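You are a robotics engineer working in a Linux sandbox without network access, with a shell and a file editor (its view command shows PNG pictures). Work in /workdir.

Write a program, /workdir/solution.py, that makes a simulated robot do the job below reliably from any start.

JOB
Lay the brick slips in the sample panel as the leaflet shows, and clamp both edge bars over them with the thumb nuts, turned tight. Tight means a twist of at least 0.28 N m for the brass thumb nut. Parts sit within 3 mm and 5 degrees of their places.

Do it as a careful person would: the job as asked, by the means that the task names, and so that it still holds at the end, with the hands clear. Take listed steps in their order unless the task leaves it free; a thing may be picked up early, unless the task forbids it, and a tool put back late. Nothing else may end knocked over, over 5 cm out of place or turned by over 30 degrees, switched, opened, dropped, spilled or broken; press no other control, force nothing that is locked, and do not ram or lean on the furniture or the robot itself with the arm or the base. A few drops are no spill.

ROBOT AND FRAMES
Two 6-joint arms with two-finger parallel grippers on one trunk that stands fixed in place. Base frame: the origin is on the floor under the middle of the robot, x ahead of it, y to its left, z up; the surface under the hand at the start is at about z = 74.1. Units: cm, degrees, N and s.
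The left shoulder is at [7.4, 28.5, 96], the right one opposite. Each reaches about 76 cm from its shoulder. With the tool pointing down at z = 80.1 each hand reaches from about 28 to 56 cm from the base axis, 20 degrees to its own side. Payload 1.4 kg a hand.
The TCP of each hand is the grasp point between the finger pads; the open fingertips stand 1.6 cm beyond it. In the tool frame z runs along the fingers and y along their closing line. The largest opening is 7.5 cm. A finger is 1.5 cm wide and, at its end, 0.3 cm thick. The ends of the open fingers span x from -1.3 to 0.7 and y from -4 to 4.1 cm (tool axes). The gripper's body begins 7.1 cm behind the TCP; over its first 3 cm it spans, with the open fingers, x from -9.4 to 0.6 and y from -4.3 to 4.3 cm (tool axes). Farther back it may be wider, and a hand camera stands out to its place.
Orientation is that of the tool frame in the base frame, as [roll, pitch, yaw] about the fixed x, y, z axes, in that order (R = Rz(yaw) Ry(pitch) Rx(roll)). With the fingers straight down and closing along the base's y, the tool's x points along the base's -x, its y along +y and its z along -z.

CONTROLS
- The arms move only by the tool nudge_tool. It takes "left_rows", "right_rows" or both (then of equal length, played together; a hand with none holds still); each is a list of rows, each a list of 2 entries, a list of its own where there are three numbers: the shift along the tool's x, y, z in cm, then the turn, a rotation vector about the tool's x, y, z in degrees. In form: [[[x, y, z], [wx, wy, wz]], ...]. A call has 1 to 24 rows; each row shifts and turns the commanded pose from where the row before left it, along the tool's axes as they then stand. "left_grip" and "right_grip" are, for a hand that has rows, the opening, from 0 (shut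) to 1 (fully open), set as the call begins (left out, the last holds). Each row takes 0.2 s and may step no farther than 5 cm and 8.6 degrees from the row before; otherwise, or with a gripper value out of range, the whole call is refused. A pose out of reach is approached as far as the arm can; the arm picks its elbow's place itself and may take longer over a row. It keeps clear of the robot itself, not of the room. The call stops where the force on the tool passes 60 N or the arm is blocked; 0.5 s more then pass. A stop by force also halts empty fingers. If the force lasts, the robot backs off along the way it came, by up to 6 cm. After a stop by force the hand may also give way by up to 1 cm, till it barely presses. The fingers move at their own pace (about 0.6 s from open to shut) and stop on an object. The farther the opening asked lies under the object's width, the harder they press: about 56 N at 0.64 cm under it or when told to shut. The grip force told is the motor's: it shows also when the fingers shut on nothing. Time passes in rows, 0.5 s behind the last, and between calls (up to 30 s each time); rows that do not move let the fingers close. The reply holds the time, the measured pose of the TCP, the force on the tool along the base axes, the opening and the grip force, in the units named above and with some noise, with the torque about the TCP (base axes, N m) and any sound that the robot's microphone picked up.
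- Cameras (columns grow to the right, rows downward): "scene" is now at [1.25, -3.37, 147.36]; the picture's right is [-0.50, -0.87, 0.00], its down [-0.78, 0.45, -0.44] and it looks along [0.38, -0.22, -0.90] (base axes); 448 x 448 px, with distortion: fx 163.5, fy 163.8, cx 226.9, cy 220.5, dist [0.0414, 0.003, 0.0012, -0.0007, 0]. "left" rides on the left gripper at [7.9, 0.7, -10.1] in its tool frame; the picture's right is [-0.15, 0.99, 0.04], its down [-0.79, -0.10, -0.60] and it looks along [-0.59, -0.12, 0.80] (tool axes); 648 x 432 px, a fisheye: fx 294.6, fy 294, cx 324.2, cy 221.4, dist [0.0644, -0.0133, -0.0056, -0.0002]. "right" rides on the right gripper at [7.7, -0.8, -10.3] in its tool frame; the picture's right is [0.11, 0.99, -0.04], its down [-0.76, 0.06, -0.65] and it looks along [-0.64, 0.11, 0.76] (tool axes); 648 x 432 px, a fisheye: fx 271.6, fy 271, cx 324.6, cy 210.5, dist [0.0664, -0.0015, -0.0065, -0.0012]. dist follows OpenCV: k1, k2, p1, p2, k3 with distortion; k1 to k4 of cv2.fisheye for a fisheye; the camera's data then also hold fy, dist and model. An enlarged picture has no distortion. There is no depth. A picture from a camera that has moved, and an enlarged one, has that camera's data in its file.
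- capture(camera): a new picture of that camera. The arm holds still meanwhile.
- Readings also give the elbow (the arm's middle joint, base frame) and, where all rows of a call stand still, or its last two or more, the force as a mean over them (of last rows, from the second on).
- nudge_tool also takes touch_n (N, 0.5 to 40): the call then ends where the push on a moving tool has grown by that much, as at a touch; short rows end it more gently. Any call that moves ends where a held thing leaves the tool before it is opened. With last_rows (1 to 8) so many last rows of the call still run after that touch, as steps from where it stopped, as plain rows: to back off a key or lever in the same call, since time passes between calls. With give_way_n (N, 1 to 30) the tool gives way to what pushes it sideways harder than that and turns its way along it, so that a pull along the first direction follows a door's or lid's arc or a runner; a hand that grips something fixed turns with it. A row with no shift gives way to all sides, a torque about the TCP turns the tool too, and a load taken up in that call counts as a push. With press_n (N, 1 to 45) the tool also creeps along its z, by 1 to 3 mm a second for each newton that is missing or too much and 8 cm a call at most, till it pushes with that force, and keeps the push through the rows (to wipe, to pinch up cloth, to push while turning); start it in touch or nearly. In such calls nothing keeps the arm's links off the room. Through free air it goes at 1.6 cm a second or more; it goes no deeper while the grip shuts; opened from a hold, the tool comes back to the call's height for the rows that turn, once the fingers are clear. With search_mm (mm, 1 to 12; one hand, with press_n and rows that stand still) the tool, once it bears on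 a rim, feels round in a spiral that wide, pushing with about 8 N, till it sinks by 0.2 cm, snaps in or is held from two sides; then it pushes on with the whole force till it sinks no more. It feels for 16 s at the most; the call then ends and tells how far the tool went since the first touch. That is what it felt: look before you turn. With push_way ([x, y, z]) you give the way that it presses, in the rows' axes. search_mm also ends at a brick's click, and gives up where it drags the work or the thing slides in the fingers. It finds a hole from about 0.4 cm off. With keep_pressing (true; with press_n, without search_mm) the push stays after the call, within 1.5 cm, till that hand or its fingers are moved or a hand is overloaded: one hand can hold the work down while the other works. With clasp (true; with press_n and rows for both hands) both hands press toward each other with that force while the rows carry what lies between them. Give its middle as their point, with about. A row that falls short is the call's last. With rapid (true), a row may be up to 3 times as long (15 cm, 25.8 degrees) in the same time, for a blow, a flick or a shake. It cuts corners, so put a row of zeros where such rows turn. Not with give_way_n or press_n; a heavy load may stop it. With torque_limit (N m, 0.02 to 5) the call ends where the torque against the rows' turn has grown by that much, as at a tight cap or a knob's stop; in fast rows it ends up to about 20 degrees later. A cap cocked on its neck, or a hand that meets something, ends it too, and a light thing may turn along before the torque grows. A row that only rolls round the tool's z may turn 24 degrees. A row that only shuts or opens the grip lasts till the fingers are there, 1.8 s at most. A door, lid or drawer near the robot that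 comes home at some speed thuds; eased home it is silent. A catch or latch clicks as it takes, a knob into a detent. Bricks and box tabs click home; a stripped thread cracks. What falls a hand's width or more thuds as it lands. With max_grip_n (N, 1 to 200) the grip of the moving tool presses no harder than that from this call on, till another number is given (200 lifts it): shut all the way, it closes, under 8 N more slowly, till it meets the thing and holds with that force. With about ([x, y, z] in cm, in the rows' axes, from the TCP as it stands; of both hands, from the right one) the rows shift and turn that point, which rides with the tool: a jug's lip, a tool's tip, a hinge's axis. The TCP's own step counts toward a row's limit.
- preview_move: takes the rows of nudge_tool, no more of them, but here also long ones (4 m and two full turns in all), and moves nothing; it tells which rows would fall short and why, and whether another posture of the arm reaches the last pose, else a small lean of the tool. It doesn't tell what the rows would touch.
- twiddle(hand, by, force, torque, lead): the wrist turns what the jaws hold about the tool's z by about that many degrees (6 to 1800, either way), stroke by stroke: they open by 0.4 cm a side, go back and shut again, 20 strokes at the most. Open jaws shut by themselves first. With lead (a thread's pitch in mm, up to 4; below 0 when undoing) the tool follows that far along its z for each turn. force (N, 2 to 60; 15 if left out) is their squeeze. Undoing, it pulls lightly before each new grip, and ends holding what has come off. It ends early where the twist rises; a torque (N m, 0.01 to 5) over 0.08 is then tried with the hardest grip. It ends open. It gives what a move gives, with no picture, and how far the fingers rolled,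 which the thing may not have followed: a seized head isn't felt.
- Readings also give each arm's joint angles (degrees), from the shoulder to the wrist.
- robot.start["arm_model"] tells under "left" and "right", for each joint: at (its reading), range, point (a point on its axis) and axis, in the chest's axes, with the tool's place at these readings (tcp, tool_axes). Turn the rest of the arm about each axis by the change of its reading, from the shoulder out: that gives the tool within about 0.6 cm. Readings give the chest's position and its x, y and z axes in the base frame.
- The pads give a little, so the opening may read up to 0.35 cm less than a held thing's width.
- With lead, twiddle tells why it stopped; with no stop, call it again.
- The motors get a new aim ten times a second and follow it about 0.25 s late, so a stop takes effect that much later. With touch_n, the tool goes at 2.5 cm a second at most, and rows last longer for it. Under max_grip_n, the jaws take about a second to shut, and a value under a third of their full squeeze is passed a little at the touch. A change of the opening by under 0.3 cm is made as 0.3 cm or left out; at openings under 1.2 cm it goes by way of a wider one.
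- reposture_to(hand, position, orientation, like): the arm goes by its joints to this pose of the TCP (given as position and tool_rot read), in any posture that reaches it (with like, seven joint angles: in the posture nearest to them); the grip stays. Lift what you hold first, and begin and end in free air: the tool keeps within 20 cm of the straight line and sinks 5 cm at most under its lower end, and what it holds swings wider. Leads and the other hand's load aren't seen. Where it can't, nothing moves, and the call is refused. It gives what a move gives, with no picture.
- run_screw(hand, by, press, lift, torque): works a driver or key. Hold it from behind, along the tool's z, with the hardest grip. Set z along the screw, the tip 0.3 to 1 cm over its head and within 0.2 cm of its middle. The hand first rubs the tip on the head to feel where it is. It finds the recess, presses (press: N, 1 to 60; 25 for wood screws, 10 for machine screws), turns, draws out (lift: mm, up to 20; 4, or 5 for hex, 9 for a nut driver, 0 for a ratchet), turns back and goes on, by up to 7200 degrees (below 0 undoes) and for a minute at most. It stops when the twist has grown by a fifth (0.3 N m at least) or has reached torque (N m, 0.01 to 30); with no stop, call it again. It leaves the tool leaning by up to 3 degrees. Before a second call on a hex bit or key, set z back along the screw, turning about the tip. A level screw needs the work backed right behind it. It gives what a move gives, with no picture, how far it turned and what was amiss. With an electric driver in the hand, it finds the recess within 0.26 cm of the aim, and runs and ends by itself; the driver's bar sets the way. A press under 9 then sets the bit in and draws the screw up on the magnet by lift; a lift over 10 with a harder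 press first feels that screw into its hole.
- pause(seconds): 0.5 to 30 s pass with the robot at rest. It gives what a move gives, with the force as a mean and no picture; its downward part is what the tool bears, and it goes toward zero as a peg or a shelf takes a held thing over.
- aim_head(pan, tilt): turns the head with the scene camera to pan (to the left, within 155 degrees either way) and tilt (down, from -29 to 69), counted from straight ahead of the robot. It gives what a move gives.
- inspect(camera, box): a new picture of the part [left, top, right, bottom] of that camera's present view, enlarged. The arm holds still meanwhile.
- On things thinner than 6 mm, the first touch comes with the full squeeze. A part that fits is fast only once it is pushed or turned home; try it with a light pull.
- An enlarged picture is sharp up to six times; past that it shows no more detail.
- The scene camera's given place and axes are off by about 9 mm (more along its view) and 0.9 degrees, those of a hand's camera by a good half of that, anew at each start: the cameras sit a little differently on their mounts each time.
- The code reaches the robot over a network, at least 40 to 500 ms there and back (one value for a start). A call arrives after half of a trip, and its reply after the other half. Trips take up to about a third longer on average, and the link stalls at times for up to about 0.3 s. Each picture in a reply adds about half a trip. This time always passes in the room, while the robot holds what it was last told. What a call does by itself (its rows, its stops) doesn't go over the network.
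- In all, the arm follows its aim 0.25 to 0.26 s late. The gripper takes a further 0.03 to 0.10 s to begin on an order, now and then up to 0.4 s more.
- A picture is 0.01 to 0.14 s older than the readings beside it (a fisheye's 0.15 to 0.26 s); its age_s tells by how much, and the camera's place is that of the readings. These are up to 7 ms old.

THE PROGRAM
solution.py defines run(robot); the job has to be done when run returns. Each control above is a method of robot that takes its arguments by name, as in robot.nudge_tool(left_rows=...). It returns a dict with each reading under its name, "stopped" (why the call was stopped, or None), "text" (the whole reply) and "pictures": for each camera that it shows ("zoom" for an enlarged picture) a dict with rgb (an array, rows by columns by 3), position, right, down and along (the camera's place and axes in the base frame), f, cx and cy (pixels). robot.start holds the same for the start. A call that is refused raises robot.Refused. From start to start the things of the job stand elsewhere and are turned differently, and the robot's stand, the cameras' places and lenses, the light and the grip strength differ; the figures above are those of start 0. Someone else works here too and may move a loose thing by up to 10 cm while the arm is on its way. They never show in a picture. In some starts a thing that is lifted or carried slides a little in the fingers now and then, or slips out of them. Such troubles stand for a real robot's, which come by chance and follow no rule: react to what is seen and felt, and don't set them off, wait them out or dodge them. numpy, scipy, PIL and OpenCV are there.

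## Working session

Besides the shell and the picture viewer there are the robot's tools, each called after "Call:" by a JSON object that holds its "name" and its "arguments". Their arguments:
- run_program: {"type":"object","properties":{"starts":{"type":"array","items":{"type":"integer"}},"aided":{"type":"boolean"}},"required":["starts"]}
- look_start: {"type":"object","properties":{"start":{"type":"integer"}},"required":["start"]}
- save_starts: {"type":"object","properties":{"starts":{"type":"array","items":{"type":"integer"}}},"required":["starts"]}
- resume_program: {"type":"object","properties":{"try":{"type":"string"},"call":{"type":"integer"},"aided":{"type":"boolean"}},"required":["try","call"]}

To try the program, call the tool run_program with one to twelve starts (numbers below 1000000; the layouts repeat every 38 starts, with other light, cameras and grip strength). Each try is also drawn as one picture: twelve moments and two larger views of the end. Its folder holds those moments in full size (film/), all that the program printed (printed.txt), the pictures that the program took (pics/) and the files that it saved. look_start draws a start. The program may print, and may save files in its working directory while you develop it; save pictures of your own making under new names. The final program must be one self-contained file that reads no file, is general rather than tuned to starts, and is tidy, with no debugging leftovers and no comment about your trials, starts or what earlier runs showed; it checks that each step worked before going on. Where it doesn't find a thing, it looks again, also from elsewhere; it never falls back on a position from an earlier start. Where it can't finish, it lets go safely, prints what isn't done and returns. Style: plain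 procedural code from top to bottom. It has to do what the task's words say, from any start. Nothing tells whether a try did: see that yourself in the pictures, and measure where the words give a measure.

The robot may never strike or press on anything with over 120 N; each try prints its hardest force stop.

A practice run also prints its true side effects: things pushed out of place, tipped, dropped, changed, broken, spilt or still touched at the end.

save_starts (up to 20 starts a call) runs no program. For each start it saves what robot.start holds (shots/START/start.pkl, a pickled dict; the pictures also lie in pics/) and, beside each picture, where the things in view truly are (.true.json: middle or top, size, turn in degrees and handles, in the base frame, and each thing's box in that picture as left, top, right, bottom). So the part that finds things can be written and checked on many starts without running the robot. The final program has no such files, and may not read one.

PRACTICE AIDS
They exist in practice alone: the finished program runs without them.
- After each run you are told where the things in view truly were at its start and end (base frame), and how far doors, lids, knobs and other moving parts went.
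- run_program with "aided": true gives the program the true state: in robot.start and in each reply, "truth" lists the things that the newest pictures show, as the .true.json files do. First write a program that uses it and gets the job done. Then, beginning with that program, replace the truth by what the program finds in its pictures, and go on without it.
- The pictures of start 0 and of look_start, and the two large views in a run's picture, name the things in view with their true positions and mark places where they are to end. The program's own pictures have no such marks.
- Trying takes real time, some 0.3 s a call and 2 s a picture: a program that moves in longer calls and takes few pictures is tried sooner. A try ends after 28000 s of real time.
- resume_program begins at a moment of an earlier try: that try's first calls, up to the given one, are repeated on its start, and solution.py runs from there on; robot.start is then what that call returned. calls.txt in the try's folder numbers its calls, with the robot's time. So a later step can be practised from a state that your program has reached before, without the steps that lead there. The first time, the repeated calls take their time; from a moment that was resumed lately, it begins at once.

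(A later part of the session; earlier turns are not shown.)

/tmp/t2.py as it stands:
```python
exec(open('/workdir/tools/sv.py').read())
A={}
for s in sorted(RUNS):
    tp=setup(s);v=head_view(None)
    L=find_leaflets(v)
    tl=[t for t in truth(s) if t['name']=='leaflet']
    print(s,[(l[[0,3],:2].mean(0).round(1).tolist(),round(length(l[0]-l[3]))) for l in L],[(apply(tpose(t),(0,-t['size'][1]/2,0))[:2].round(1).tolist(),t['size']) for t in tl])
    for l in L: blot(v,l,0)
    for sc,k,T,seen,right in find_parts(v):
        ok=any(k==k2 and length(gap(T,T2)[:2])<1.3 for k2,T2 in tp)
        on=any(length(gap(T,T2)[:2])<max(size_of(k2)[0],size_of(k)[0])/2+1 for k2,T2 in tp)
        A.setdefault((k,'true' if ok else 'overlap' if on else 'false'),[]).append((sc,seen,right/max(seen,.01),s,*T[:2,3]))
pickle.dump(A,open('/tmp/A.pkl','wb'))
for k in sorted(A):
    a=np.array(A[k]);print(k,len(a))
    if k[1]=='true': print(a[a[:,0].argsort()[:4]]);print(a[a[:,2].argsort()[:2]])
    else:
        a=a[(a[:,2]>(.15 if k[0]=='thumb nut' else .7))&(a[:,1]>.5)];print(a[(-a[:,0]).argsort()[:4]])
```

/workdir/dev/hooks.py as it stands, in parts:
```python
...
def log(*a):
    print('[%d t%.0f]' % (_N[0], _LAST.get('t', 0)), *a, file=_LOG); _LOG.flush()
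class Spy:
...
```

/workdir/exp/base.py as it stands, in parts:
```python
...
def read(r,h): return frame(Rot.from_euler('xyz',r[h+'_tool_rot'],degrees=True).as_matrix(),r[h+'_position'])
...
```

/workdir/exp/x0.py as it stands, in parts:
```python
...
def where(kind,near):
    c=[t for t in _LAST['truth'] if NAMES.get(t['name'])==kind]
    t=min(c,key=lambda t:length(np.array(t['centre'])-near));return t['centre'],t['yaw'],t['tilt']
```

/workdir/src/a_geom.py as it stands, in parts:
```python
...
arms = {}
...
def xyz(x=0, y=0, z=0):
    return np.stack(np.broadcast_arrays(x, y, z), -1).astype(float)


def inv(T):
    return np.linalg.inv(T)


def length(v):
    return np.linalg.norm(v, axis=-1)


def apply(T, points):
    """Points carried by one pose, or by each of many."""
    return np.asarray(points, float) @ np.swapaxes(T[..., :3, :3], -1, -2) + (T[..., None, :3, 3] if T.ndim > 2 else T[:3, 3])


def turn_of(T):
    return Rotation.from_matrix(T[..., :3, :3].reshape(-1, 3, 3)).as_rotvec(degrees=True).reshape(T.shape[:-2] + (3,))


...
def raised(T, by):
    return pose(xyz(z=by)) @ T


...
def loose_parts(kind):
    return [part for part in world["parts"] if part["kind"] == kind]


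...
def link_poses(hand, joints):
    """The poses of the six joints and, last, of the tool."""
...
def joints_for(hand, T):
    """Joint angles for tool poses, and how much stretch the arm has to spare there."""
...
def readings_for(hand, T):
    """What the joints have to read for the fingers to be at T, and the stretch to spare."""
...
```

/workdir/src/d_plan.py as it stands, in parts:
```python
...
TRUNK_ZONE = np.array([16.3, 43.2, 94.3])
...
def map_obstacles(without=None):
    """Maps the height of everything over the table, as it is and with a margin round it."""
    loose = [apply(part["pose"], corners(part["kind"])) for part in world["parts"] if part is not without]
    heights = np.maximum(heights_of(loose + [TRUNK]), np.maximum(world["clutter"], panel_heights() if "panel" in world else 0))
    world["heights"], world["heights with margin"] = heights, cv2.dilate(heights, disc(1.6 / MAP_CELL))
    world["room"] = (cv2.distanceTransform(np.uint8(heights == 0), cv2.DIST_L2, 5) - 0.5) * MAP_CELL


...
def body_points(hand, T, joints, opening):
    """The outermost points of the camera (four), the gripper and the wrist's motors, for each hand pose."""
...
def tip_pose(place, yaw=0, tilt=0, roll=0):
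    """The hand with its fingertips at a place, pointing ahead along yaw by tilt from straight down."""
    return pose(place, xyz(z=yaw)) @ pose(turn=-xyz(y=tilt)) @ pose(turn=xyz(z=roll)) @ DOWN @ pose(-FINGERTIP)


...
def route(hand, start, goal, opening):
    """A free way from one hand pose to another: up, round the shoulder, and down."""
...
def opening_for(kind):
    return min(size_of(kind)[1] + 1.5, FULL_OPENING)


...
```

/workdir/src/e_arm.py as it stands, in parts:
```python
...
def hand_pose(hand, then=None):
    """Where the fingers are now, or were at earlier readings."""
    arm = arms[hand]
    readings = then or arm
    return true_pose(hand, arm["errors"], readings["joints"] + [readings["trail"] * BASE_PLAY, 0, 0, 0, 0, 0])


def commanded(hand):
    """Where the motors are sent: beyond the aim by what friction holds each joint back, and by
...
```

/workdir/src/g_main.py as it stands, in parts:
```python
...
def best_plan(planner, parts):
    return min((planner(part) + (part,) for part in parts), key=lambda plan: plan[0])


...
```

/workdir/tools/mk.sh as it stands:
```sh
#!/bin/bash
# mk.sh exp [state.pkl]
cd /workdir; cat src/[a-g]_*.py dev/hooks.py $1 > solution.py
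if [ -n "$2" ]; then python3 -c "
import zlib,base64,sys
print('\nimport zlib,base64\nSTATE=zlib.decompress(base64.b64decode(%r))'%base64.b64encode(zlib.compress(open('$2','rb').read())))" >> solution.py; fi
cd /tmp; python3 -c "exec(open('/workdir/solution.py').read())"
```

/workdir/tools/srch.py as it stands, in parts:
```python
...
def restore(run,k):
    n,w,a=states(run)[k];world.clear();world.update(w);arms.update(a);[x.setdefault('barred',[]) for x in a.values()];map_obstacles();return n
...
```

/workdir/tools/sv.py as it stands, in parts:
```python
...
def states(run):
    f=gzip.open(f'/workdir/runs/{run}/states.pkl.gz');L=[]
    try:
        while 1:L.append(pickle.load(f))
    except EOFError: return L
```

```bash
cd /workdir; cat > tools/ev.sh <<'E'
#!/bin/bash
# ev.sh RUNNO starts...
r=$1; shift
for s in "$@"; do echo == $s; grep -hE "TIGHTEN|TROUBLE|STOP|SOUND|PERCHED|RETURNED|SLID" /workdir/runs/${r}_start$s/out.txt | grep -v "torque grew\|in seat_one" | sed 's/out of reach, approached as far as the arm can//; s/; the commanded.*//' | cut -c1-140 | head -${N:-24}; done
E
chmod +x tools/ev.sh; tools/ev.sh 038 9 32 6 16 12 33 34 26
```

```text
== 9
[406 t708] SOUND right hand  row 20 (row 20: the arm would meet the robot's body; short by 1.1 cm and 2.0 degrees)
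[406 t708] TROUBLE in travel the arm did not arrive
[406 t708] TROUBLE in slide the arm did not arrive
[415 t726] SOUND right hand  row 17 (row 17: the arm would meet the robot's body; short by 0.6 cm and 1.0 degrees)
[415 t726] TROUBLE in travel the arm did not arrive
[415 t726] TROUBLE in slide the arm did not arrive
[424 t744] SOUND right hand  row 18 (row 18: the arm would meet the robot's body; short by 1.0 cm and 1.0 degrees)
[424 t744] TROUBLE in travel the arm did not arrive
[424 t744] TROUBLE in slide the arm did not arrive
[434 t765] SOUND right hand  row 6 (row 6: the arm would meet the robot's body; short by 0.8 cm and 3.0 degrees)
[434 t765] TROUBLE in travel the arm did not arrive
[434 t765] TROUBLE in slide the arm did not arrive
[443 t785] SOUND right hand  row 9 (row 9: the arm would meet the robot's body; short by 0.4 cm and 2.0 degrees)
[443 t785] TROUBLE in travel the arm did not arrive
[443 t785] TROUBLE in slide the arm did not arrive
[452 t802] SOUND right hand  row 22 (row 22: the arm would meet the robot's body; short by 0.9 cm and 7.0 degrees)
[452 t802] TROUBLE in travel the arm did not arrive
[452 t802] TROUBLE in slide the arm did not arrive
== 32
[120 t262] TROUBLE in seat_load the yellow slip sits badly in the fingers
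[201 t400] PERCHED [ 0.21  0.05  0.37  0.   -2.11 -0.09] true [ 0.02 -0.06  0.08  0.  ]
[409 t731] SLID right edge bar 10 [ -0. -12.   0.] [ 19.61 -42.44]
[410 t735] STOP nudge_tool stopped in row 13 (right hand): the arm was blocked (arm near the robot's body)
[410 t735] TROUBLE in travel the arm did not arrive
[410 t735] TROUBLE in pick_up the arm did not arrive
[420 t756] SOUND right hand  row 3 (row 3: the arm would meet the robot's body; short by 1.3 cm and 4.0 degrees)
[420 t756] TROUBLE in travel the arm did not arrive
[420 t756] TROUBLE in pick_up the arm did not arrive
[429 t775] SOUND right hand  row 19 (row 19: the arm would meet the robot's body; short by 0.5 cm and 1.0 degrees)
[429 t775] TROUBLE in travel the arm did not arrive
[429 t775] TROUBLE in pick_up the arm did not arrive
[431 t777] SOUND right hand  row 2 (row 2: the arm would meet the robot's body; short by 0.3 cm and 0.0 degrees)
[438 t793] SOUND right hand  row 3 (row 3: the arm would meet the robot's body; short by 1.5 cm and 4.0 degrees)
[438 t793] TROUBLE in travel the arm did not arrive
[438 t793] TROUBLE in pick_up the arm did not arrive
[448 t814] SOUND right hand  row 3 (row 3: the arm would meet the robot's body; short by 1.5 cm and 4.0 degrees)
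[448 t814] TROUBLE in travel the arm did not arrive
[448 t814] TROUBLE in pick_up the arm did not arrive
[458 t836] SOUND right hand  row 3 (row 3: the arm would meet the robot's body; short by 1.4 cm and 4.0 degrees)
[458 t836] TROUBLE in travel the arm did not arrive
[458 t836] TROUBLE in pick_up the arm did not arrive
== 6
[174 t358] SLID right red slip 9 [ -0. -11.   0.] [ 22.86 -50.75]
[183 t374] SLID right red slip 9 [-0.75 -1.3   0.  ] [ 22.3  -51.57]
[217 t427] PERCHED [-0.02 -0.04  0.33 -7.93  0.01  0.22] true [-0.06  0.05  0.07  0.  ]
[316 t605] TROUBLE in slide the half slip is not where it was
[334 t644] TROUBLE in slide the half slip is not where it was
[352 t683] TROUBLE in slide the half slip is not where it was
[370 t721] SLID right half slip 10 [-10.96   4.88   0.  ] [ 53.5  -62.04]
[379 t739] SLID right half slip 9 [-4.89  1.04  0.  ] [ 48.82 -61.09]
[411 t789] PERCHED [ 0.07  0.21  0.34  7.94 -0.02  0.38] true [0.07 0.01 0.07 0.  ]
[424 t815] TROUBLE in pick_up the thumb nut is not where it was
[444 t858] STOP nudge_tool stopped in row 6 (right hand): the held thing left the tool
[444 t858] TROUBLE in travel the arm did not arrive
[444 t858] TROUBLE in set_down the arm did not arrive
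[476 t928] TROUBLE in slide the half slip is not where it was
[496 t975] TROUBLE in slide the half slip is not where it was
[515 t1022] TROUBLE in slide the half slip is not where it was
[534 t1067] TROUBLE in slide the half slip is not where it was
== 16
[192 t332] PERCHED [ 0.12  0.07  0.37  0.01 -2.18 -0.18] true [-0.06 -0.01  0.02  0.  ]
[379 t604] SLID right half slip 10 [-7.96 -0.84  0.  ] [ 56.01 -31.5 ]
[425 t683] SLID right edge bar 10 [ -0. -12.   0.] [ 21.61 -32.23]
[434 t698] SLID right edge bar 9 [ -0. -12.   0.] [ 21.03 -44.17]
[470 t757] SLID left edge bar 11 [ 0. 12.  0.] [19.98 17.58]
[480 t776] TROUBLE in slide the edge bar is not where it was
[499 t829] SOUND left hand  row 7 (row 7: the arm would meet the robot's body; short by 0.6 cm and 5.0 degrees)
[499 t829] TROUBLE in travel the arm did not arrive
[499 t829] TROUBLE in search the arm did not arrive
[530 t906] SLID left edge bar 10 [7.05 9.71 0.  ] [29.15 31.98]
[663 t1134] TIGHTEN False 5 0.08499999999999999 0.15
[673 t1146] TIGHTEN False 7 0.08499999999999999 0.19
[683 t1159] TIGHTEN True 7 0.08499999999999999 0.3
[768 t1333] TIGHTEN True 5 0.09 0.6
== 12
[435 t875] STOP nudge_tool stopped in row 7 (right hand): the held thing left the tool
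[435 t875] TROUBLE in travel the arm did not arrive
[435 t875] TROUBLE in seat_load the arm did not arrive
[562 t1171] TIGHTEN False 6 0.07500000000000001 0.24
[572 t1186] TIGHTEN False 6 0.07500000000000001 0.23
[587 t1207] TIGHTEN True 11 0.07500000000000001 0.6
[719 t1522] TIGHTEN True 5 0.08 0.58
== 33
[185 t311] PERCHED [ 0.27  0.08  0.37  0.   -2.26 -0.04] true [0.05 0.06 0.1  0.  ]
[318 t514] SLID right half slip 10 [-3.72 -3.35  0.  ] [ 57.38 -35.45]
[366 t574] TROUBLE in set_down the thumb nut is not in the fingers
[367 t574] STOP nudge_tool stopped in row 1 (right hand): the held thing left the tool
[384 t608] SLID right half slip 10 [ -0. -12.   0.] [ 63.91 -17.02]
[395 t627] SLID right half slip 11 [-0.62 -2.93  0.  ] [ 63.93 -20.84]
[404 t641] SLID right half slip 9 [-5.5  -9.53  0.  ] [ 59.09 -31.56]
[585 t965] TIGHTEN True 5 0.08 0.55
[757 t1300] TIGHTEN True 10 0.08 0.54
== 34
[419 t765] SLID right edge bar 10 [ -0. -12.   0.] [ 17.23 -47.49]
[521 t978] TIGHTEN True 5 0.08 0.52
[609 t1178] TIGHTEN True 6 0.09 0.56
== 26
[562 t965] TIGHTEN True 7 0.08 0.59
[665 t1187] TIGHTEN True 8 0.07 0.65
```

```bash
cd /workdir && cat > /tmp/t.py <<'E'
exec(open('/workdir/tools/srch.py').read())
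import re
BAD=[]
for run in ('038_start9','038_start32'):
  ev=[(int(m[1]),int(m[2])) for l in open(f'runs/{run}/out.txt') for m in [re.match(r'\[(\d+) .*(?:SOUND|STOP).*? row (\d+).*body',l)] if m]
  for k,(n,w,a) in enumerate(states(run)):
    e=[x for x in ev if n<x[0]<=n+3]
    if not e: continue
    restore(run,k);parts=loose_parts('edge bar')
    cost,hand,grip,seat,target,part=best_plan(plan_move,parts);op=opening_for('edge bar');up=6
    if cost==np.inf: cost,hand,grip,shift,part=best_plan(plan_slide,parts);op=0;up=5
    map_obstacles(part);way=route(hand,hand_pose(hand),raised(part['pose']@grip,up),op)
    J,sp=readings_for(hand,way);TT=link_poses(hand,J)[-1]
    cnt=np.cumsum([int(1+max(length(s[:3,3])/4.5,length(turn_of(s))/8)) for s in inv(np.r_[[arms[hand]['read']],TT[:-1]])@TT])
    row=(e[0][0]-n-1)*24+e[0][1];i=min(np.searchsorted(cnt,row),len(way)-1)
    B=body_points(hand,TT,J,op);R=(xyz(B[...,0],abs(B[...,1]),B[...,2])-TRUNK_ZONE).max(-1)
    print(n,hand,'op %.1f'%op,i,len(way),TT[i,:3,3],J[i].round(),R[i,4:].min().round(2),R[i,4:].argmin()+4,'cam',R[i,:4].min().round(2),B[i,:4].mean(0),'goal',J[-1].round())
    BAD.append((op,TT[i]))
pickle.dump(BAD,open('/tmp/bad.pkl','wb'))
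E
python3 /tmp/t.py
```

```text
405 right op 0.0 19 24 [ 17.31 -42.61  85.35] [-57.  19. 122.  69.  95.  68.] 0.77 13 cam 8.45 [ 26.41 -38.26  96.46] goal [-53.  26. 126.  62.  95.  73.]
414 right op 0.0 16 22 [ 16.95 -43.25  86.26] [-44.  16. 123.  65. 106.  41.] 0.6 13 cam 3.04 [ 20.54 -34.25  97.72] goal [-35.  25. 127.  57. 108.  48.]
423 right op 0.0 17 23 [ 16.98 -43.17  86.03] [-45.  12. 126.  65. 108.  65.] 0.79 13 cam 6.49 [ 24.45 -33.9   95.16] goal [-37.  20. 130.  58. 109.  76.]
432 right op 0.0 29 32 [ 17.05 -40.43  84.09] [-26.   8. 136.  52.  97. -36.] 0.61 16 cam 2.15 [ 11.39 -43.35  97.68] goal [-26.  13. 139.  46.  97. -36.]
441 right op 0.0 32 36 [ 17.52 -41.31  85.24] [-36.  19. 124.  69.  84. -71.] 1.42 14 cam 7.03 [ 13.77 -51.9   95.2 ] goal [-35.  24. 127.  62.  85. -76.]
451 right op 0.0 21 28 [ 16.35 -43.5   86.61] [-32.  15. 126.  69.  96. -73.] 0.63 14 cam 8.14 [ 15.44 -52.85  98.31] goal [-18.  20. 135.  58.  99. -86.]
409 right op 5.4 12 14 [ 18.28 -42.7   83.47] [-56.  16. 128.  53.  85.  22.] 1.54 12 cam 1.38 [ 16.84 -36.49  96.78] goal [-56.  18. 129.  51.  85.  22.]
418 right op 5.4 26 30 [ 18.73 -42.84  85.91] [-54.  12. 126.  58.  86.  20.] 1.84 12 cam 3.55 [ 16.72 -36.36  99.01] goal [-56.  18. 129.  51.  85.  22.]
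428 right op 5.4 18 22 [ 17.8  -43.35  85.25] [-58.  13. 126.  57.  85.  21.] 1.6 16 cam 2.99 [ 16.41 -36.93  98.47] goal [-56.  18. 129.  51.  85.  22.]
436 right op 5.4 26 30 [ 18.73 -42.84  85.91] [-54.  12. 126.  58.  86.  20.] 1.84 12 cam 3.55 [ 16.72 -36.36  99.01] goal [-56.  18. 129.  51.  85.  22.]
446 right op 5.4 26 30 [ 18.74 -42.84  85.94] [-54.  12. 125.  59.  86.  20.] 1.84 12 cam 3.58 [ 16.72 -36.36  99.05] goal [-56.  18. 129.  51.  85.  22.]
456 right op 5.4 26 30 [ 18.74 -42.84  85.95] [-54.  12. 125.  59.  86.  20.] 1.84 12 cam 3.59 [ 16.72 -36.37  99.05] goal [-56.  18. 129.  51.  85.  22.]
```

```bash
cd /workdir && cat > /tmp/t.py <<'E'
exec(open('/workdir/tools/srch.py').read())
m,out=pickle.load(open('runs/037_start9/probe.pkl','rb'));h='right';arms[h]=dict(mount=m)
out=[o for o in out if 'other arm' not in o[2] and 'row 1' not in o[2]]
T=np.array([o[1] for o in out]);op=np.array([o[0] for o in out]);ok=np.array([o[2].startswith('every') for o in out]);J=joints_for(h,T)[0]
P=xyz(*np.meshgrid(np.arange(-10,11,1.),np.arange(-6,6.1,1),np.arange(-22,2,1.))).reshape(-1,3)
W=apply(T,P).astype(np.float32)
def sd(W,box):
    d=xyz(W[...,0],abs(W[...,1]),W[...,2])-box
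    return np.where(d.max(-1)>0,length(np.maximum(d,0)),d.max(-1))
for box in ((13.5,40.5,92),(14.2,41.1,92.3),(15.2,42.1,93.3),(16.2,43.1,94.3)):
  Q=sd(W,box);print(box)
  for o in (7.5,0):
    k=(op==o);r=Q[k&ok].min(0);left=k&~ok;res=[left.sum()]
    for it in range(7):
        hit=(Q<r)&(r>-.5);i=hit[left].sum(0).argmax();left=left&~hit[:,i];res.append((P[i].astype(int).tolist(),round(float(r[i]),1),int(left.sum())))
    print('  ',o,*res)
E
python3 /tmp/t.py
```

```text
(13.5, 40.5, 92)
   7.5 128 ([7, -1, -19], 3.3, 91) ([-6, 0, -14], 9.4, 64) ([1, 6, -6], 2.3, 49) ([2, -5, -6], 2.1, 38) ([0, -2, -7], 3.9, 35) ([10, -1, -19], 1.9, 32) ([4, 5, -4], -0.4, 29)
   0 89 ([5, -1, -20], 4.1, 60) ([2, -2, -7], 2.6, 43) ([-5, 1, -13], 7.3, 29) ([2, 6, -10], 0.3, 25) ([1, -6, -6], 0.7, 22) ([2, -5, -11], 1.4, 20) ([4, -1, -6], 0.8, 18)
(14.2, 41.1, 92.3)
   7.5 128 ([7, -2, -18], 2.0, 91) ([-6, 0, -13], 8.5, 65) ([1, 6, -6], 1.6, 49) ([2, -5, -6], 1.4, 38) ([3, 6, -5], 0.1, 34) ([-5, -6, -12], 3.3, 31) ([3, -3, -6], 0.7, 28)
   0 89 ([5, -1, -20], 3.7, 59) ([0, -2, -8], 3.8, 42) ([-5, 1, -13], 6.6, 28) ([3, -1, -6], 1.0, 22) ([1, 3, -8], 1.6, 19) ([1, -6, -6], 0.0, 17) ([2, -6, -10], -0.1, 16)
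(15.2, 42.1, 93.3)
   7.5 128 ([7, -1, -19], 1.6, 92) ([-6, 0, -14], 7.2, 67) ([1, 6, -6], 0.6, 51) ([2, -5, -6], 0.4, 40) ([2, -1, -8], 0.1, 36) ([-5, -6, -12], 2.1, 33) ([2, -4, -6], 0.6, 31)
   0 89 ([5, -1, -19], 1.7, 60) ([0, -2, -8], 2.8, 41) ([-6, 1, -13], 5.5, 29) ([3, -1, -6], -0.0, 23) ([1, 3, -8], 0.6, 19) ([9, -3, -19], -0.1, 17) ([1, -5, -7], -0.2, 16)
(16.2, 43.1, 94.3)
   7.5 128 ([7, -1, -19], 0.6, 92) ([-7, 0, -14], 6.5, 69) ([1, 6, -6], -0.4, 52) ([2, -4, -6], -0.4, 42) ([0, -6, -12], -0.2, 39) ([-1, -1, -4], 0.7, 36) ([1, -4, -13], 0.4, 34)
   0 89 ([7, -1, -19], 0.2, 60) ([1, -2, -7], 0.6, 41) ([-4, 0, -16], 3.9, 29) ([1, 3, -8], -0.4, 23) ([-10, 4, -8], 0.6, 20) ([1, -4, -10], 0.0, 18) ([2, -2, -7], -0.0, 16)
```

```bash
cd /workdir && cat > /tmp/t.py <<'E'
exec(open('/workdir/tools/srch.py').read())
m,out=pickle.load(open('runs/037_start9/probe.pkl','rb'));h='right';arms[h]=dict(mount=m)
out=[o for o in out if 'other arm' not in o[2] and 'row 1' not in o[2]]+[(o,T,'x') for o,T in pickle.load(open('/tmp/bad.pkl','rb'))]
T=np.array([o[1] for o in out]);op=np.array([o[0] for o in out]);ok=np.array([o[2].startswith('every') for o in out]);J=joints_for(h,T)[0]
def room(B): return (xyz(B[...,0],abs(B[...,1]),B[...,2])-TRUNK_ZONE).max(-1)
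B=np.array([body_points(h,t[None],j[None],o)[0] for t,j,o in zip(T,J,op)])
camok=(xyz(B[:,:4,0],abs(B[:,:4,1]),B[:,:4,2])-(15.1,42.1,92.8)).max(-1).min(1)>0
R=room(B)[:,4:].min(1)
def sd(W,c,hf):
    d=np.abs(W-c)-hf
    return np.where(d.max(-1)>0,length(np.maximum(d,0)),d.max(-1))
V=xyz(16.3,-43.2,np.arange(94.3,74,-2));Hh=xyz(16.3,np.arange(-43.2,20,2),94.3);S=xyz(np.arange(16.3,-5,-2),-43.2,94.3)
hf=xyz(5,np.maximum(4.3,op/2+2.55),7)[:,None]
e=[sd(apply(inv(T),L),(-4.4,0,-11.5),hf).min(1) for L in (V,Hh,S)]
k=camok&(R>.3);print(k.sum(),(k&~ok).sum())
print(np.c_[R,e[0],e[1],e[2],op,T[:,:3,3],J][k&~ok].round(1))
for th in (-2,-1.5,-1,-.5,0,.5,1):
    for nm,E in (('V',e[0]),('all',np.min(e,0))):
        kk=k&(E>th);print(th,nm,(kk&ok).sum(),(kk&~ok).sum(),end=' | ')
    print()
E
python3 /tmp/t.py
```

```text
415 24
[[   0.4   -1.4   -1.2   -1.2    7.5   24.8  -42.    77.1  -44.8   12.5  146.5   22.4   88.8   94.3]
 [   1.1    1.1    6.9    6.9    7.5   20.7  -41.9   76.9  -55.3   38.   122.    47.3   78.8   28.3]
 [   0.4    1.5   -0.4    1.5    7.5   24.8  -39.3   78.3  -31.4   -1.   157.1    7.8   72.5  -49. ]
 [   0.7   11.6    1.7   11.6    7.5   15.5  -29.5   91.7   -3.5  -50.4  146.6   77.3   71.6  -90. ]
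 [   1.7    8.4    2.4    8.4    7.5   20.8  -30.9   88.5   17.9  -22.2  145.7   51.   113.5   17.6]
 [   1.5    1.6    4.5    4.5    7.5   19.5  -39.4   80.8  -24.9   25.8  127.    52.3  105.5   21.9]
 [   0.4    0.2    2.2    2.2    7.5   20.8  -42.5   77.1  -51.1   21.2  137.    30.1   85.4   31.2]
 [   0.3   -1.7    0.1   -0.9    7.5   18.1  -52.    77.   -65.3    7.8  154.4    6.4   69.8 -108.5]
 [   1.8    2.4    1.3    2.4    0.    22.3  -37.3   86.2  -31.3  -17.1  146.2   38.9   81.    -5.2]
 [   0.7    3.6    0.3    3.2    0.    16.9  -40.3   92.   -19.   -41.8  147.4   53.6  110.4   -5.2]
 [   1.6    3.9    0.7    3.9    0.    21.5  -37.    90.3  -20.4  -36.   147.1   45.9   98.2   15.9]
 [   2.5   12.1    2.5   12.1    0.    21.1  -25.    86.6    5.1  -15.5  144.9   45.4   74.5  -11.3]
 [   0.8   -0.3    0.7    0.7    0.    17.3  -42.6   85.3  -56.5   19.1  122.5   69.    95.5   67.8]
 [   0.6    0.3    0.6    0.6    0.    17.   -43.3   86.3  -44.1   15.5  122.9   65.2  106.4   41.4]
 [   0.8   -0.7    0.2    0.2    0.    17.   -43.2   86.   -45.5   11.8  125.8   65.4  108.3   65.4]
 [   0.6    2.     2.6    3.7    0.    17.   -40.4   84.1  -25.9    8.2  136.5   52.4   96.8  -36.1]
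 [   1.4    1.9    1.6    2.3    0.    17.5  -41.3   85.2  -35.8   18.6  124.1   69.2   84.1  -70.9]
 [   0.6    0.6    0.8    1.1    0.    16.4  -43.5   86.6  -31.7   14.8  126.3   69.1   96.4  -72.6]
 [   1.5    0.8    2.7    2.7    5.4   18.3  -42.7   83.5  -56.    16.4  128.    53.5   84.9   21.7]
 [   1.8    1.     2.1    2.1    5.4   18.7  -42.8   85.9  -54.    12.3  125.5   58.5   85.7   20.2]
 [   1.6    1.3    2.5    2.5    5.4   17.8  -43.3   85.3  -57.9   13.5  126.3   57.4   85.4   20.9]
 [   1.8    1.     2.1    2.1    5.4   18.7  -42.8   85.9  -54.    12.3  125.5   58.5   85.7   20.2]
 [   1.8    1.     2.1    2.1    5.4   18.7  -42.8   85.9  -54.    12.3  125.5   58.5   85.7   20.2]
 [   1.8    1.     2.1    2.1    5.4   18.7  -42.8   86.   -54.    12.3  125.5   58.6   85.8   20.2]]
-2 V 391 24 | -2 all 391 24 | 
-1.5 V 389 23 | -1.5 all 389 23 | 
-1 V 387 22 | -1 all 387 22 | 
-0.5 V 383 21 | -0.5 all 381 21 | 
0 V 370 20 | 0 all 363 19 | 
0.5 V 353 18 | 0.5 all 332 16 | 
1 V 333 16 | 1 all 299 13 | 
```

```bash
cd /workdir && python3 - <<'E'
s=open('/tmp/t.py').read()
s=s[:s.index('def sd')]+'''
def sd(W,c,hf): return (np.abs(W-c)-hf).max(-1)
V=xyz(13.5,-40.5,np.arange(92,74,-1));Hh=xyz(13.5,np.arange(-40.5,20,1),92);S=xyz(np.arange(13.5,-5,-1),-40.5,92)
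hf=xyz(5,np.maximum(4.3,op/2+2.55),7)[:,None]
e=[sd(apply(inv(T),L),(-4.4,0,-11.5),hf).min(1) for L in (V,Hh,S)]
k=camok&(R>.3);print(k.sum(),(k&~ok).sum())
C=apply(inv(T),V[:1])[:,0]
print(np.c_[R,e[0],e[1],e[2],op,C,T[:,:3,3],J[:,1:3]][k&~ok].round(1))
print('ok ones');o=np.argsort(e[0]);o=o[(ok)[o]][:22]
print(np.c_[R,e[0],e[1],e[2],op,C,T[:,:3,3],J[:,1:3]][o].round(1))
'''
open('/tmp/t2.py','w').write(s)
E
python3 /tmp/t2.py
```

```text
415 24
[[  0.4   2.3   2.6   2.6   7.5  -7.3  -8.9 -14.8  24.8 -42.   77.1  12.5 146.5]
 [  1.1   2.9   8.2   8.2   7.5   8.8  -8.  -11.8  20.7 -41.9  76.9  38.  122. ]
 [  0.4   4.    2.1   4.    7.5   4.6   2.5 -17.   24.8 -39.3  78.3  -1.  157.1]
 [  0.7   9.8   3.1   9.8   7.5  10.4   1.3  -3.9  15.5 -29.5  91.7 -50.4 146.6]
 [  1.7   6.1   5.5   6.1   7.5   6.7 -10.6  -1.4  20.8 -30.9  88.5 -22.2 145.7]
 [  1.5   3.9   5.9   5.9   7.5   6.5  -8.6  -6.8  19.5 -39.4  80.8  25.8 127. ]
 [  0.4   2.8   4.8   4.8   7.5   5.4  -7.  -14.2  20.8 -42.5  77.1  21.2 137. ]
 [  0.3   0.3   0.3   0.3   7.5  -9.1   6.6 -15.9  18.1 -52.   77.    7.8 154.4]
 [  1.8   4.4   4.4   4.4   0.    5.   -5.7  -8.   22.3 -37.3  86.2 -17.1 146.2]
 [  0.7   3.9   3.    3.7   0.    3.   -1.4  -0.6  16.9 -40.3  92.  -41.8 147.4]
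 [  1.6   3.4   3.1   3.4   0.    3.1  -7.7  -3.1  21.5 -37.   90.3 -36.  147.1]
 [  2.5  10.1   4.4  10.1   0.   10.7 -10.6  -9.9  21.1 -25.   86.6 -15.5 144.9]
 [  0.8   2.3   2.8   2.8   0.    0.3  -7.1  -3.6  17.3 -42.6  85.3  19.1 122.5]
 [  0.6   3.    3.2   3.2   0.    3.8  -5.2  -3.2  17.  -43.3  86.3  15.5 122.9]
 [  0.8   2.    2.2   2.2   0.    1.   -6.5  -3.4  17.  -43.2  86.   11.8 125.8]
 [  0.6   3.6   3.8   5.1   0.    5.7   1.2  -6.4  17.  -40.4  84.1   8.2 136.5]
 [  1.4   2.6   2.4   2.8   0.    3.4   5.9  -3.9  17.5 -41.3  85.2  18.6 124.1]
 [  0.6   1.8   1.8   1.8   0.    1.1   6.1  -2.8  16.4 -43.5  86.6  14.8 126.3]
 [  1.5   3.2   5.    5.    5.4   5.6  -4.5  -6.9  18.3 -42.7  83.5  16.4 128. ]
 [  1.8   3.7   4.6   4.6   5.4   5.2  -4.6  -4.7  18.7 -42.8  85.9  12.3 125.5]
 [  1.6   3.6   4.8   4.8   5.4   5.4  -3.9  -5.2  17.8 -43.3  85.3  13.5 126.3]
 [  1.8   3.7   4.6   4.6   5.4   5.2  -4.6  -4.7  18.7 -42.8  85.9  12.3 125.5]
 [  1.8   3.7   4.6   4.6   5.4   5.2  -4.6  -4.6  18.7 -42.8  85.9  12.3 125.5]
 [  1.8   3.7   4.6   4.6   5.4   5.2  -4.6  -4.6  18.7 -42.8  86.   12.3 125.5]]
ok ones
[[ -1.5   0.4   0.3   0.4   0.   -5.5  -2.9  -4.1  18.9 -37.9  87.7 -25.5 147.5]
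 [  2.2   0.4   0.7   0.7   7.5   0.7  -6.6 -19.2  21.5 -49.4  75.6  11.9 154.8]
 [ -0.5   0.9   0.6   0.9   0.   -3.5  -3.7  -3.6  18.5 -42.   88.6 -34.6 150.1]
 [ -0.8   0.9   0.9   0.9   7.5   0.3   6.4  -3.6  15.5 -47.   89.2  -4.1 136.3]
 [ -0.9   0.9   0.8   0.9   0.    1.1   3.3  -3.6  15.3 -43.7  88.6 -13.1 141.8]
 [ -0.6   1.2   1.2   1.2   0.    1.8   4.9 -16.1  21.4 -39.9  77.    1.9 157.2]
 [  1.7   1.3   1.3   1.1   7.5  -8.4   0.8  -3.2  20.8 -35.1  91.9 -11.4 137.8]
 [ -0.6   1.4   3.    3.    0.    2.8  -7.3  -9.9  17.9 -42.3  80.3  19.2 133.8]
 [ -0.7   1.5   1.5   1.5   0.   -2.2   5.8 -18.8  25.9 -43.3  76.9   4.4 162.1]
 [  1.5   1.5   1.5   1.5   7.5  -0.7   7.8 -16.7  24.  -41.9  76.9   9.7 150.3]
 [ -1.2   1.5   1.5   1.5   0.  -10.1  -5.8 -11.3  23.6 -38.7  79.5  -6.9 157.4]
 [ -0.9   1.5   1.2   1.5   0.    1.2  -5.8 -15.7  24.5 -35.3  80.4 -11.4 162. ]
 [ -0.3   1.5   5.4   5.4   0.   -3.4   9.7 -14.6  16.9 -49.5  76.9  21.  148.2]
 [ -0.4   1.7   1.7   1.7   0.   -2.8   6.   -8.   15.8 -46.7  84.   -9.1 146.8]
 [ -1.2   1.7   1.5   4.9   0.  -14.3  -4.4 -10.7  21.9 -34.   77.   -1.4 162.1]
 [ -0.6   1.8   1.8   1.8   0.    1.5  -2.2  -2.7  15.9 -40.   89.    4.  128.9]
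 [ -0.2   1.9   1.6   1.9   7.5  -5.5  -7.6  -2.6  21.  -34.9  89.2 -20.6 141.1]
 [  0.1   2.    2.    2.    7.5  -6.    8.3  -2.8  16.4 -50.5  90.1 -13.3 135.5]
 [ -0.1   2.    2.    2.    7.5  -0.8  -8.3  -3.   21.3 -44.8  92.4 -36.4 145.8]
 [ -0.1   2.    4.1   5.5   7.5   6.1   8.2 -13.8  19.5 -46.4  77.   22.9 142.9]
 [  0.3   2.1   2.1   2.1   7.5   2.7  -7.5  -2.9  19.5 -46.3  90.8 -19.  136.5]
 [  0.2   2.1   2.    2.1   7.5   2.7   5.7  -2.5  18.2 -44.7  89.5 -11.4 134.1]]
```

```bash
cd /workdir && cat > exp/x6.py <<'E'

def run(robot):
    robot=Spy(robot)
    h='right';R=tip_pose([32,-42,86])
    for op,J in ((5.4,(-54,12.3,125.5,58.5,85.7,20.2)),(0,(-54,12.3,125.5,58.5,85.7,20.2)),(0,(-35.8,18.6,124.1,69.2,84.1,-70.9))):
        robot.nudge_tool(right_rows=[[[0,0,0],[0,0,0]]]*6,right_grip=op/7.5)
        T0=link_poses(h,np.array(J))[-1];R=T0.copy();R[:3,3]=(28,-42,86)
        robot.reposture_to(hand=h,position=R[:3,3].tolist(),orientation=Rotation.from_matrix(R[:3,:3]).as_euler('xyz',degrees=True).tolist())
        log(op,J,T0[:3].round(2).tolist())
        for z in (89,86,83,80,77):
            row=[]
            for y in (-30,-36,-40,-43,-46,-49):
                bad,good=12,28
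                for i in range(6):
                    m=(bad+good)/2;T=T0.copy();T[:3,3]=(m,y,z);M=T.copy();M[0,3]=28
                    if robot.preview_move(right_rows=[[D[:3,3].tolist(),turn_of(D).tolist()] for D in (inv(R)@M,inv(M)@T)])['text'].startswith('every'): good=m
                    else: bad=m
                row.append(good)
            log(z,row)
E
tools/mk.sh exp/x6.py
```

```text
(no output)
```

Call:
{"name": "run_program", "arguments": {"starts": [32], "aided": true}}

```text
start 32: the program ran to its end; ended at 89 s after 546 calls; force stops 0; side effects: none; picture: runs/039_start32/film.png
truly, at the start (base frame, cm): sample panel middle [34.6, -16.5, 77.0], turned -89.0 degrees; yellow brick slip middle [25.8, 14.8, 75.5], turned -19.0 degrees; yellow brick slip middle [27.7, -47.7, 75.5], turned -6.0 degrees; red brick slip middle [25.4, 31.2, 75.5], turned 75.0 degrees; red brick slip middle [40.3, -61.2, 75.5], turned -168.0 degrees; brown half slip middle [58.3, 10.4, 75.5], turned -47.0 degrees; brown half slip middle [55.7, 23.7, 75.5], turned 26.0 degrees; brown half slip middle [24.7, -60.0, 75.5], turned -93.0 degrees; brown half slip middle [47.2, -46.8, 75.5], turned 9.0 degrees; edge bar middle [19.1, -3.2, 75.2], turned 2.0 degrees; edge bar middle [19.2, -28.7, 75.2], turned 8.0 degrees; brass thumb nut middle [48.3, -20.5, 75.5], turned 36.0 degrees; brass thumb nut middle [60.6, -43.9, 75.5], turned 167.0 degrees
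truly, at the end (base frame, cm): sample panel middle [34.6, -16.5, 77.0], turned -89.0 degrees; yellow brick slip middle [25.8, 14.8, 75.5], turned -19.0 degrees; yellow brick slip middle [27.7, -47.7, 75.5], turned -6.0 degrees; red brick slip middle [25.4, 31.2, 75.5], turned 75.0 degrees; red brick slip middle [40.3, -61.2, 75.5], turned -168.0 degrees; brown half slip middle [58.3, 10.4, 75.5], turned -47.0 degrees; brown half slip middle [55.7, 23.7, 75.5], turned 26.0 degrees; brown half slip middle [24.7, -60.0, 75.5], turned -93.0 degrees; brown half slip middle [47.2, -46.8, 75.5], turned 9.0 degrees; edge bar middle [19.1, -3.2, 75.2], turned 2.0 degrees; edge bar middle [19.2, -28.7, 75.2], turned 8.0 degrees; brass thumb nut middle [48.3, -20.5, 75.5], turned 36.0 degrees; brass thumb nut middle [60.6, -43.9, 75.5], turned 167.0 degrees; leaflet middle [64.8, -17.1, 87.9], turned -85.0 degrees
```

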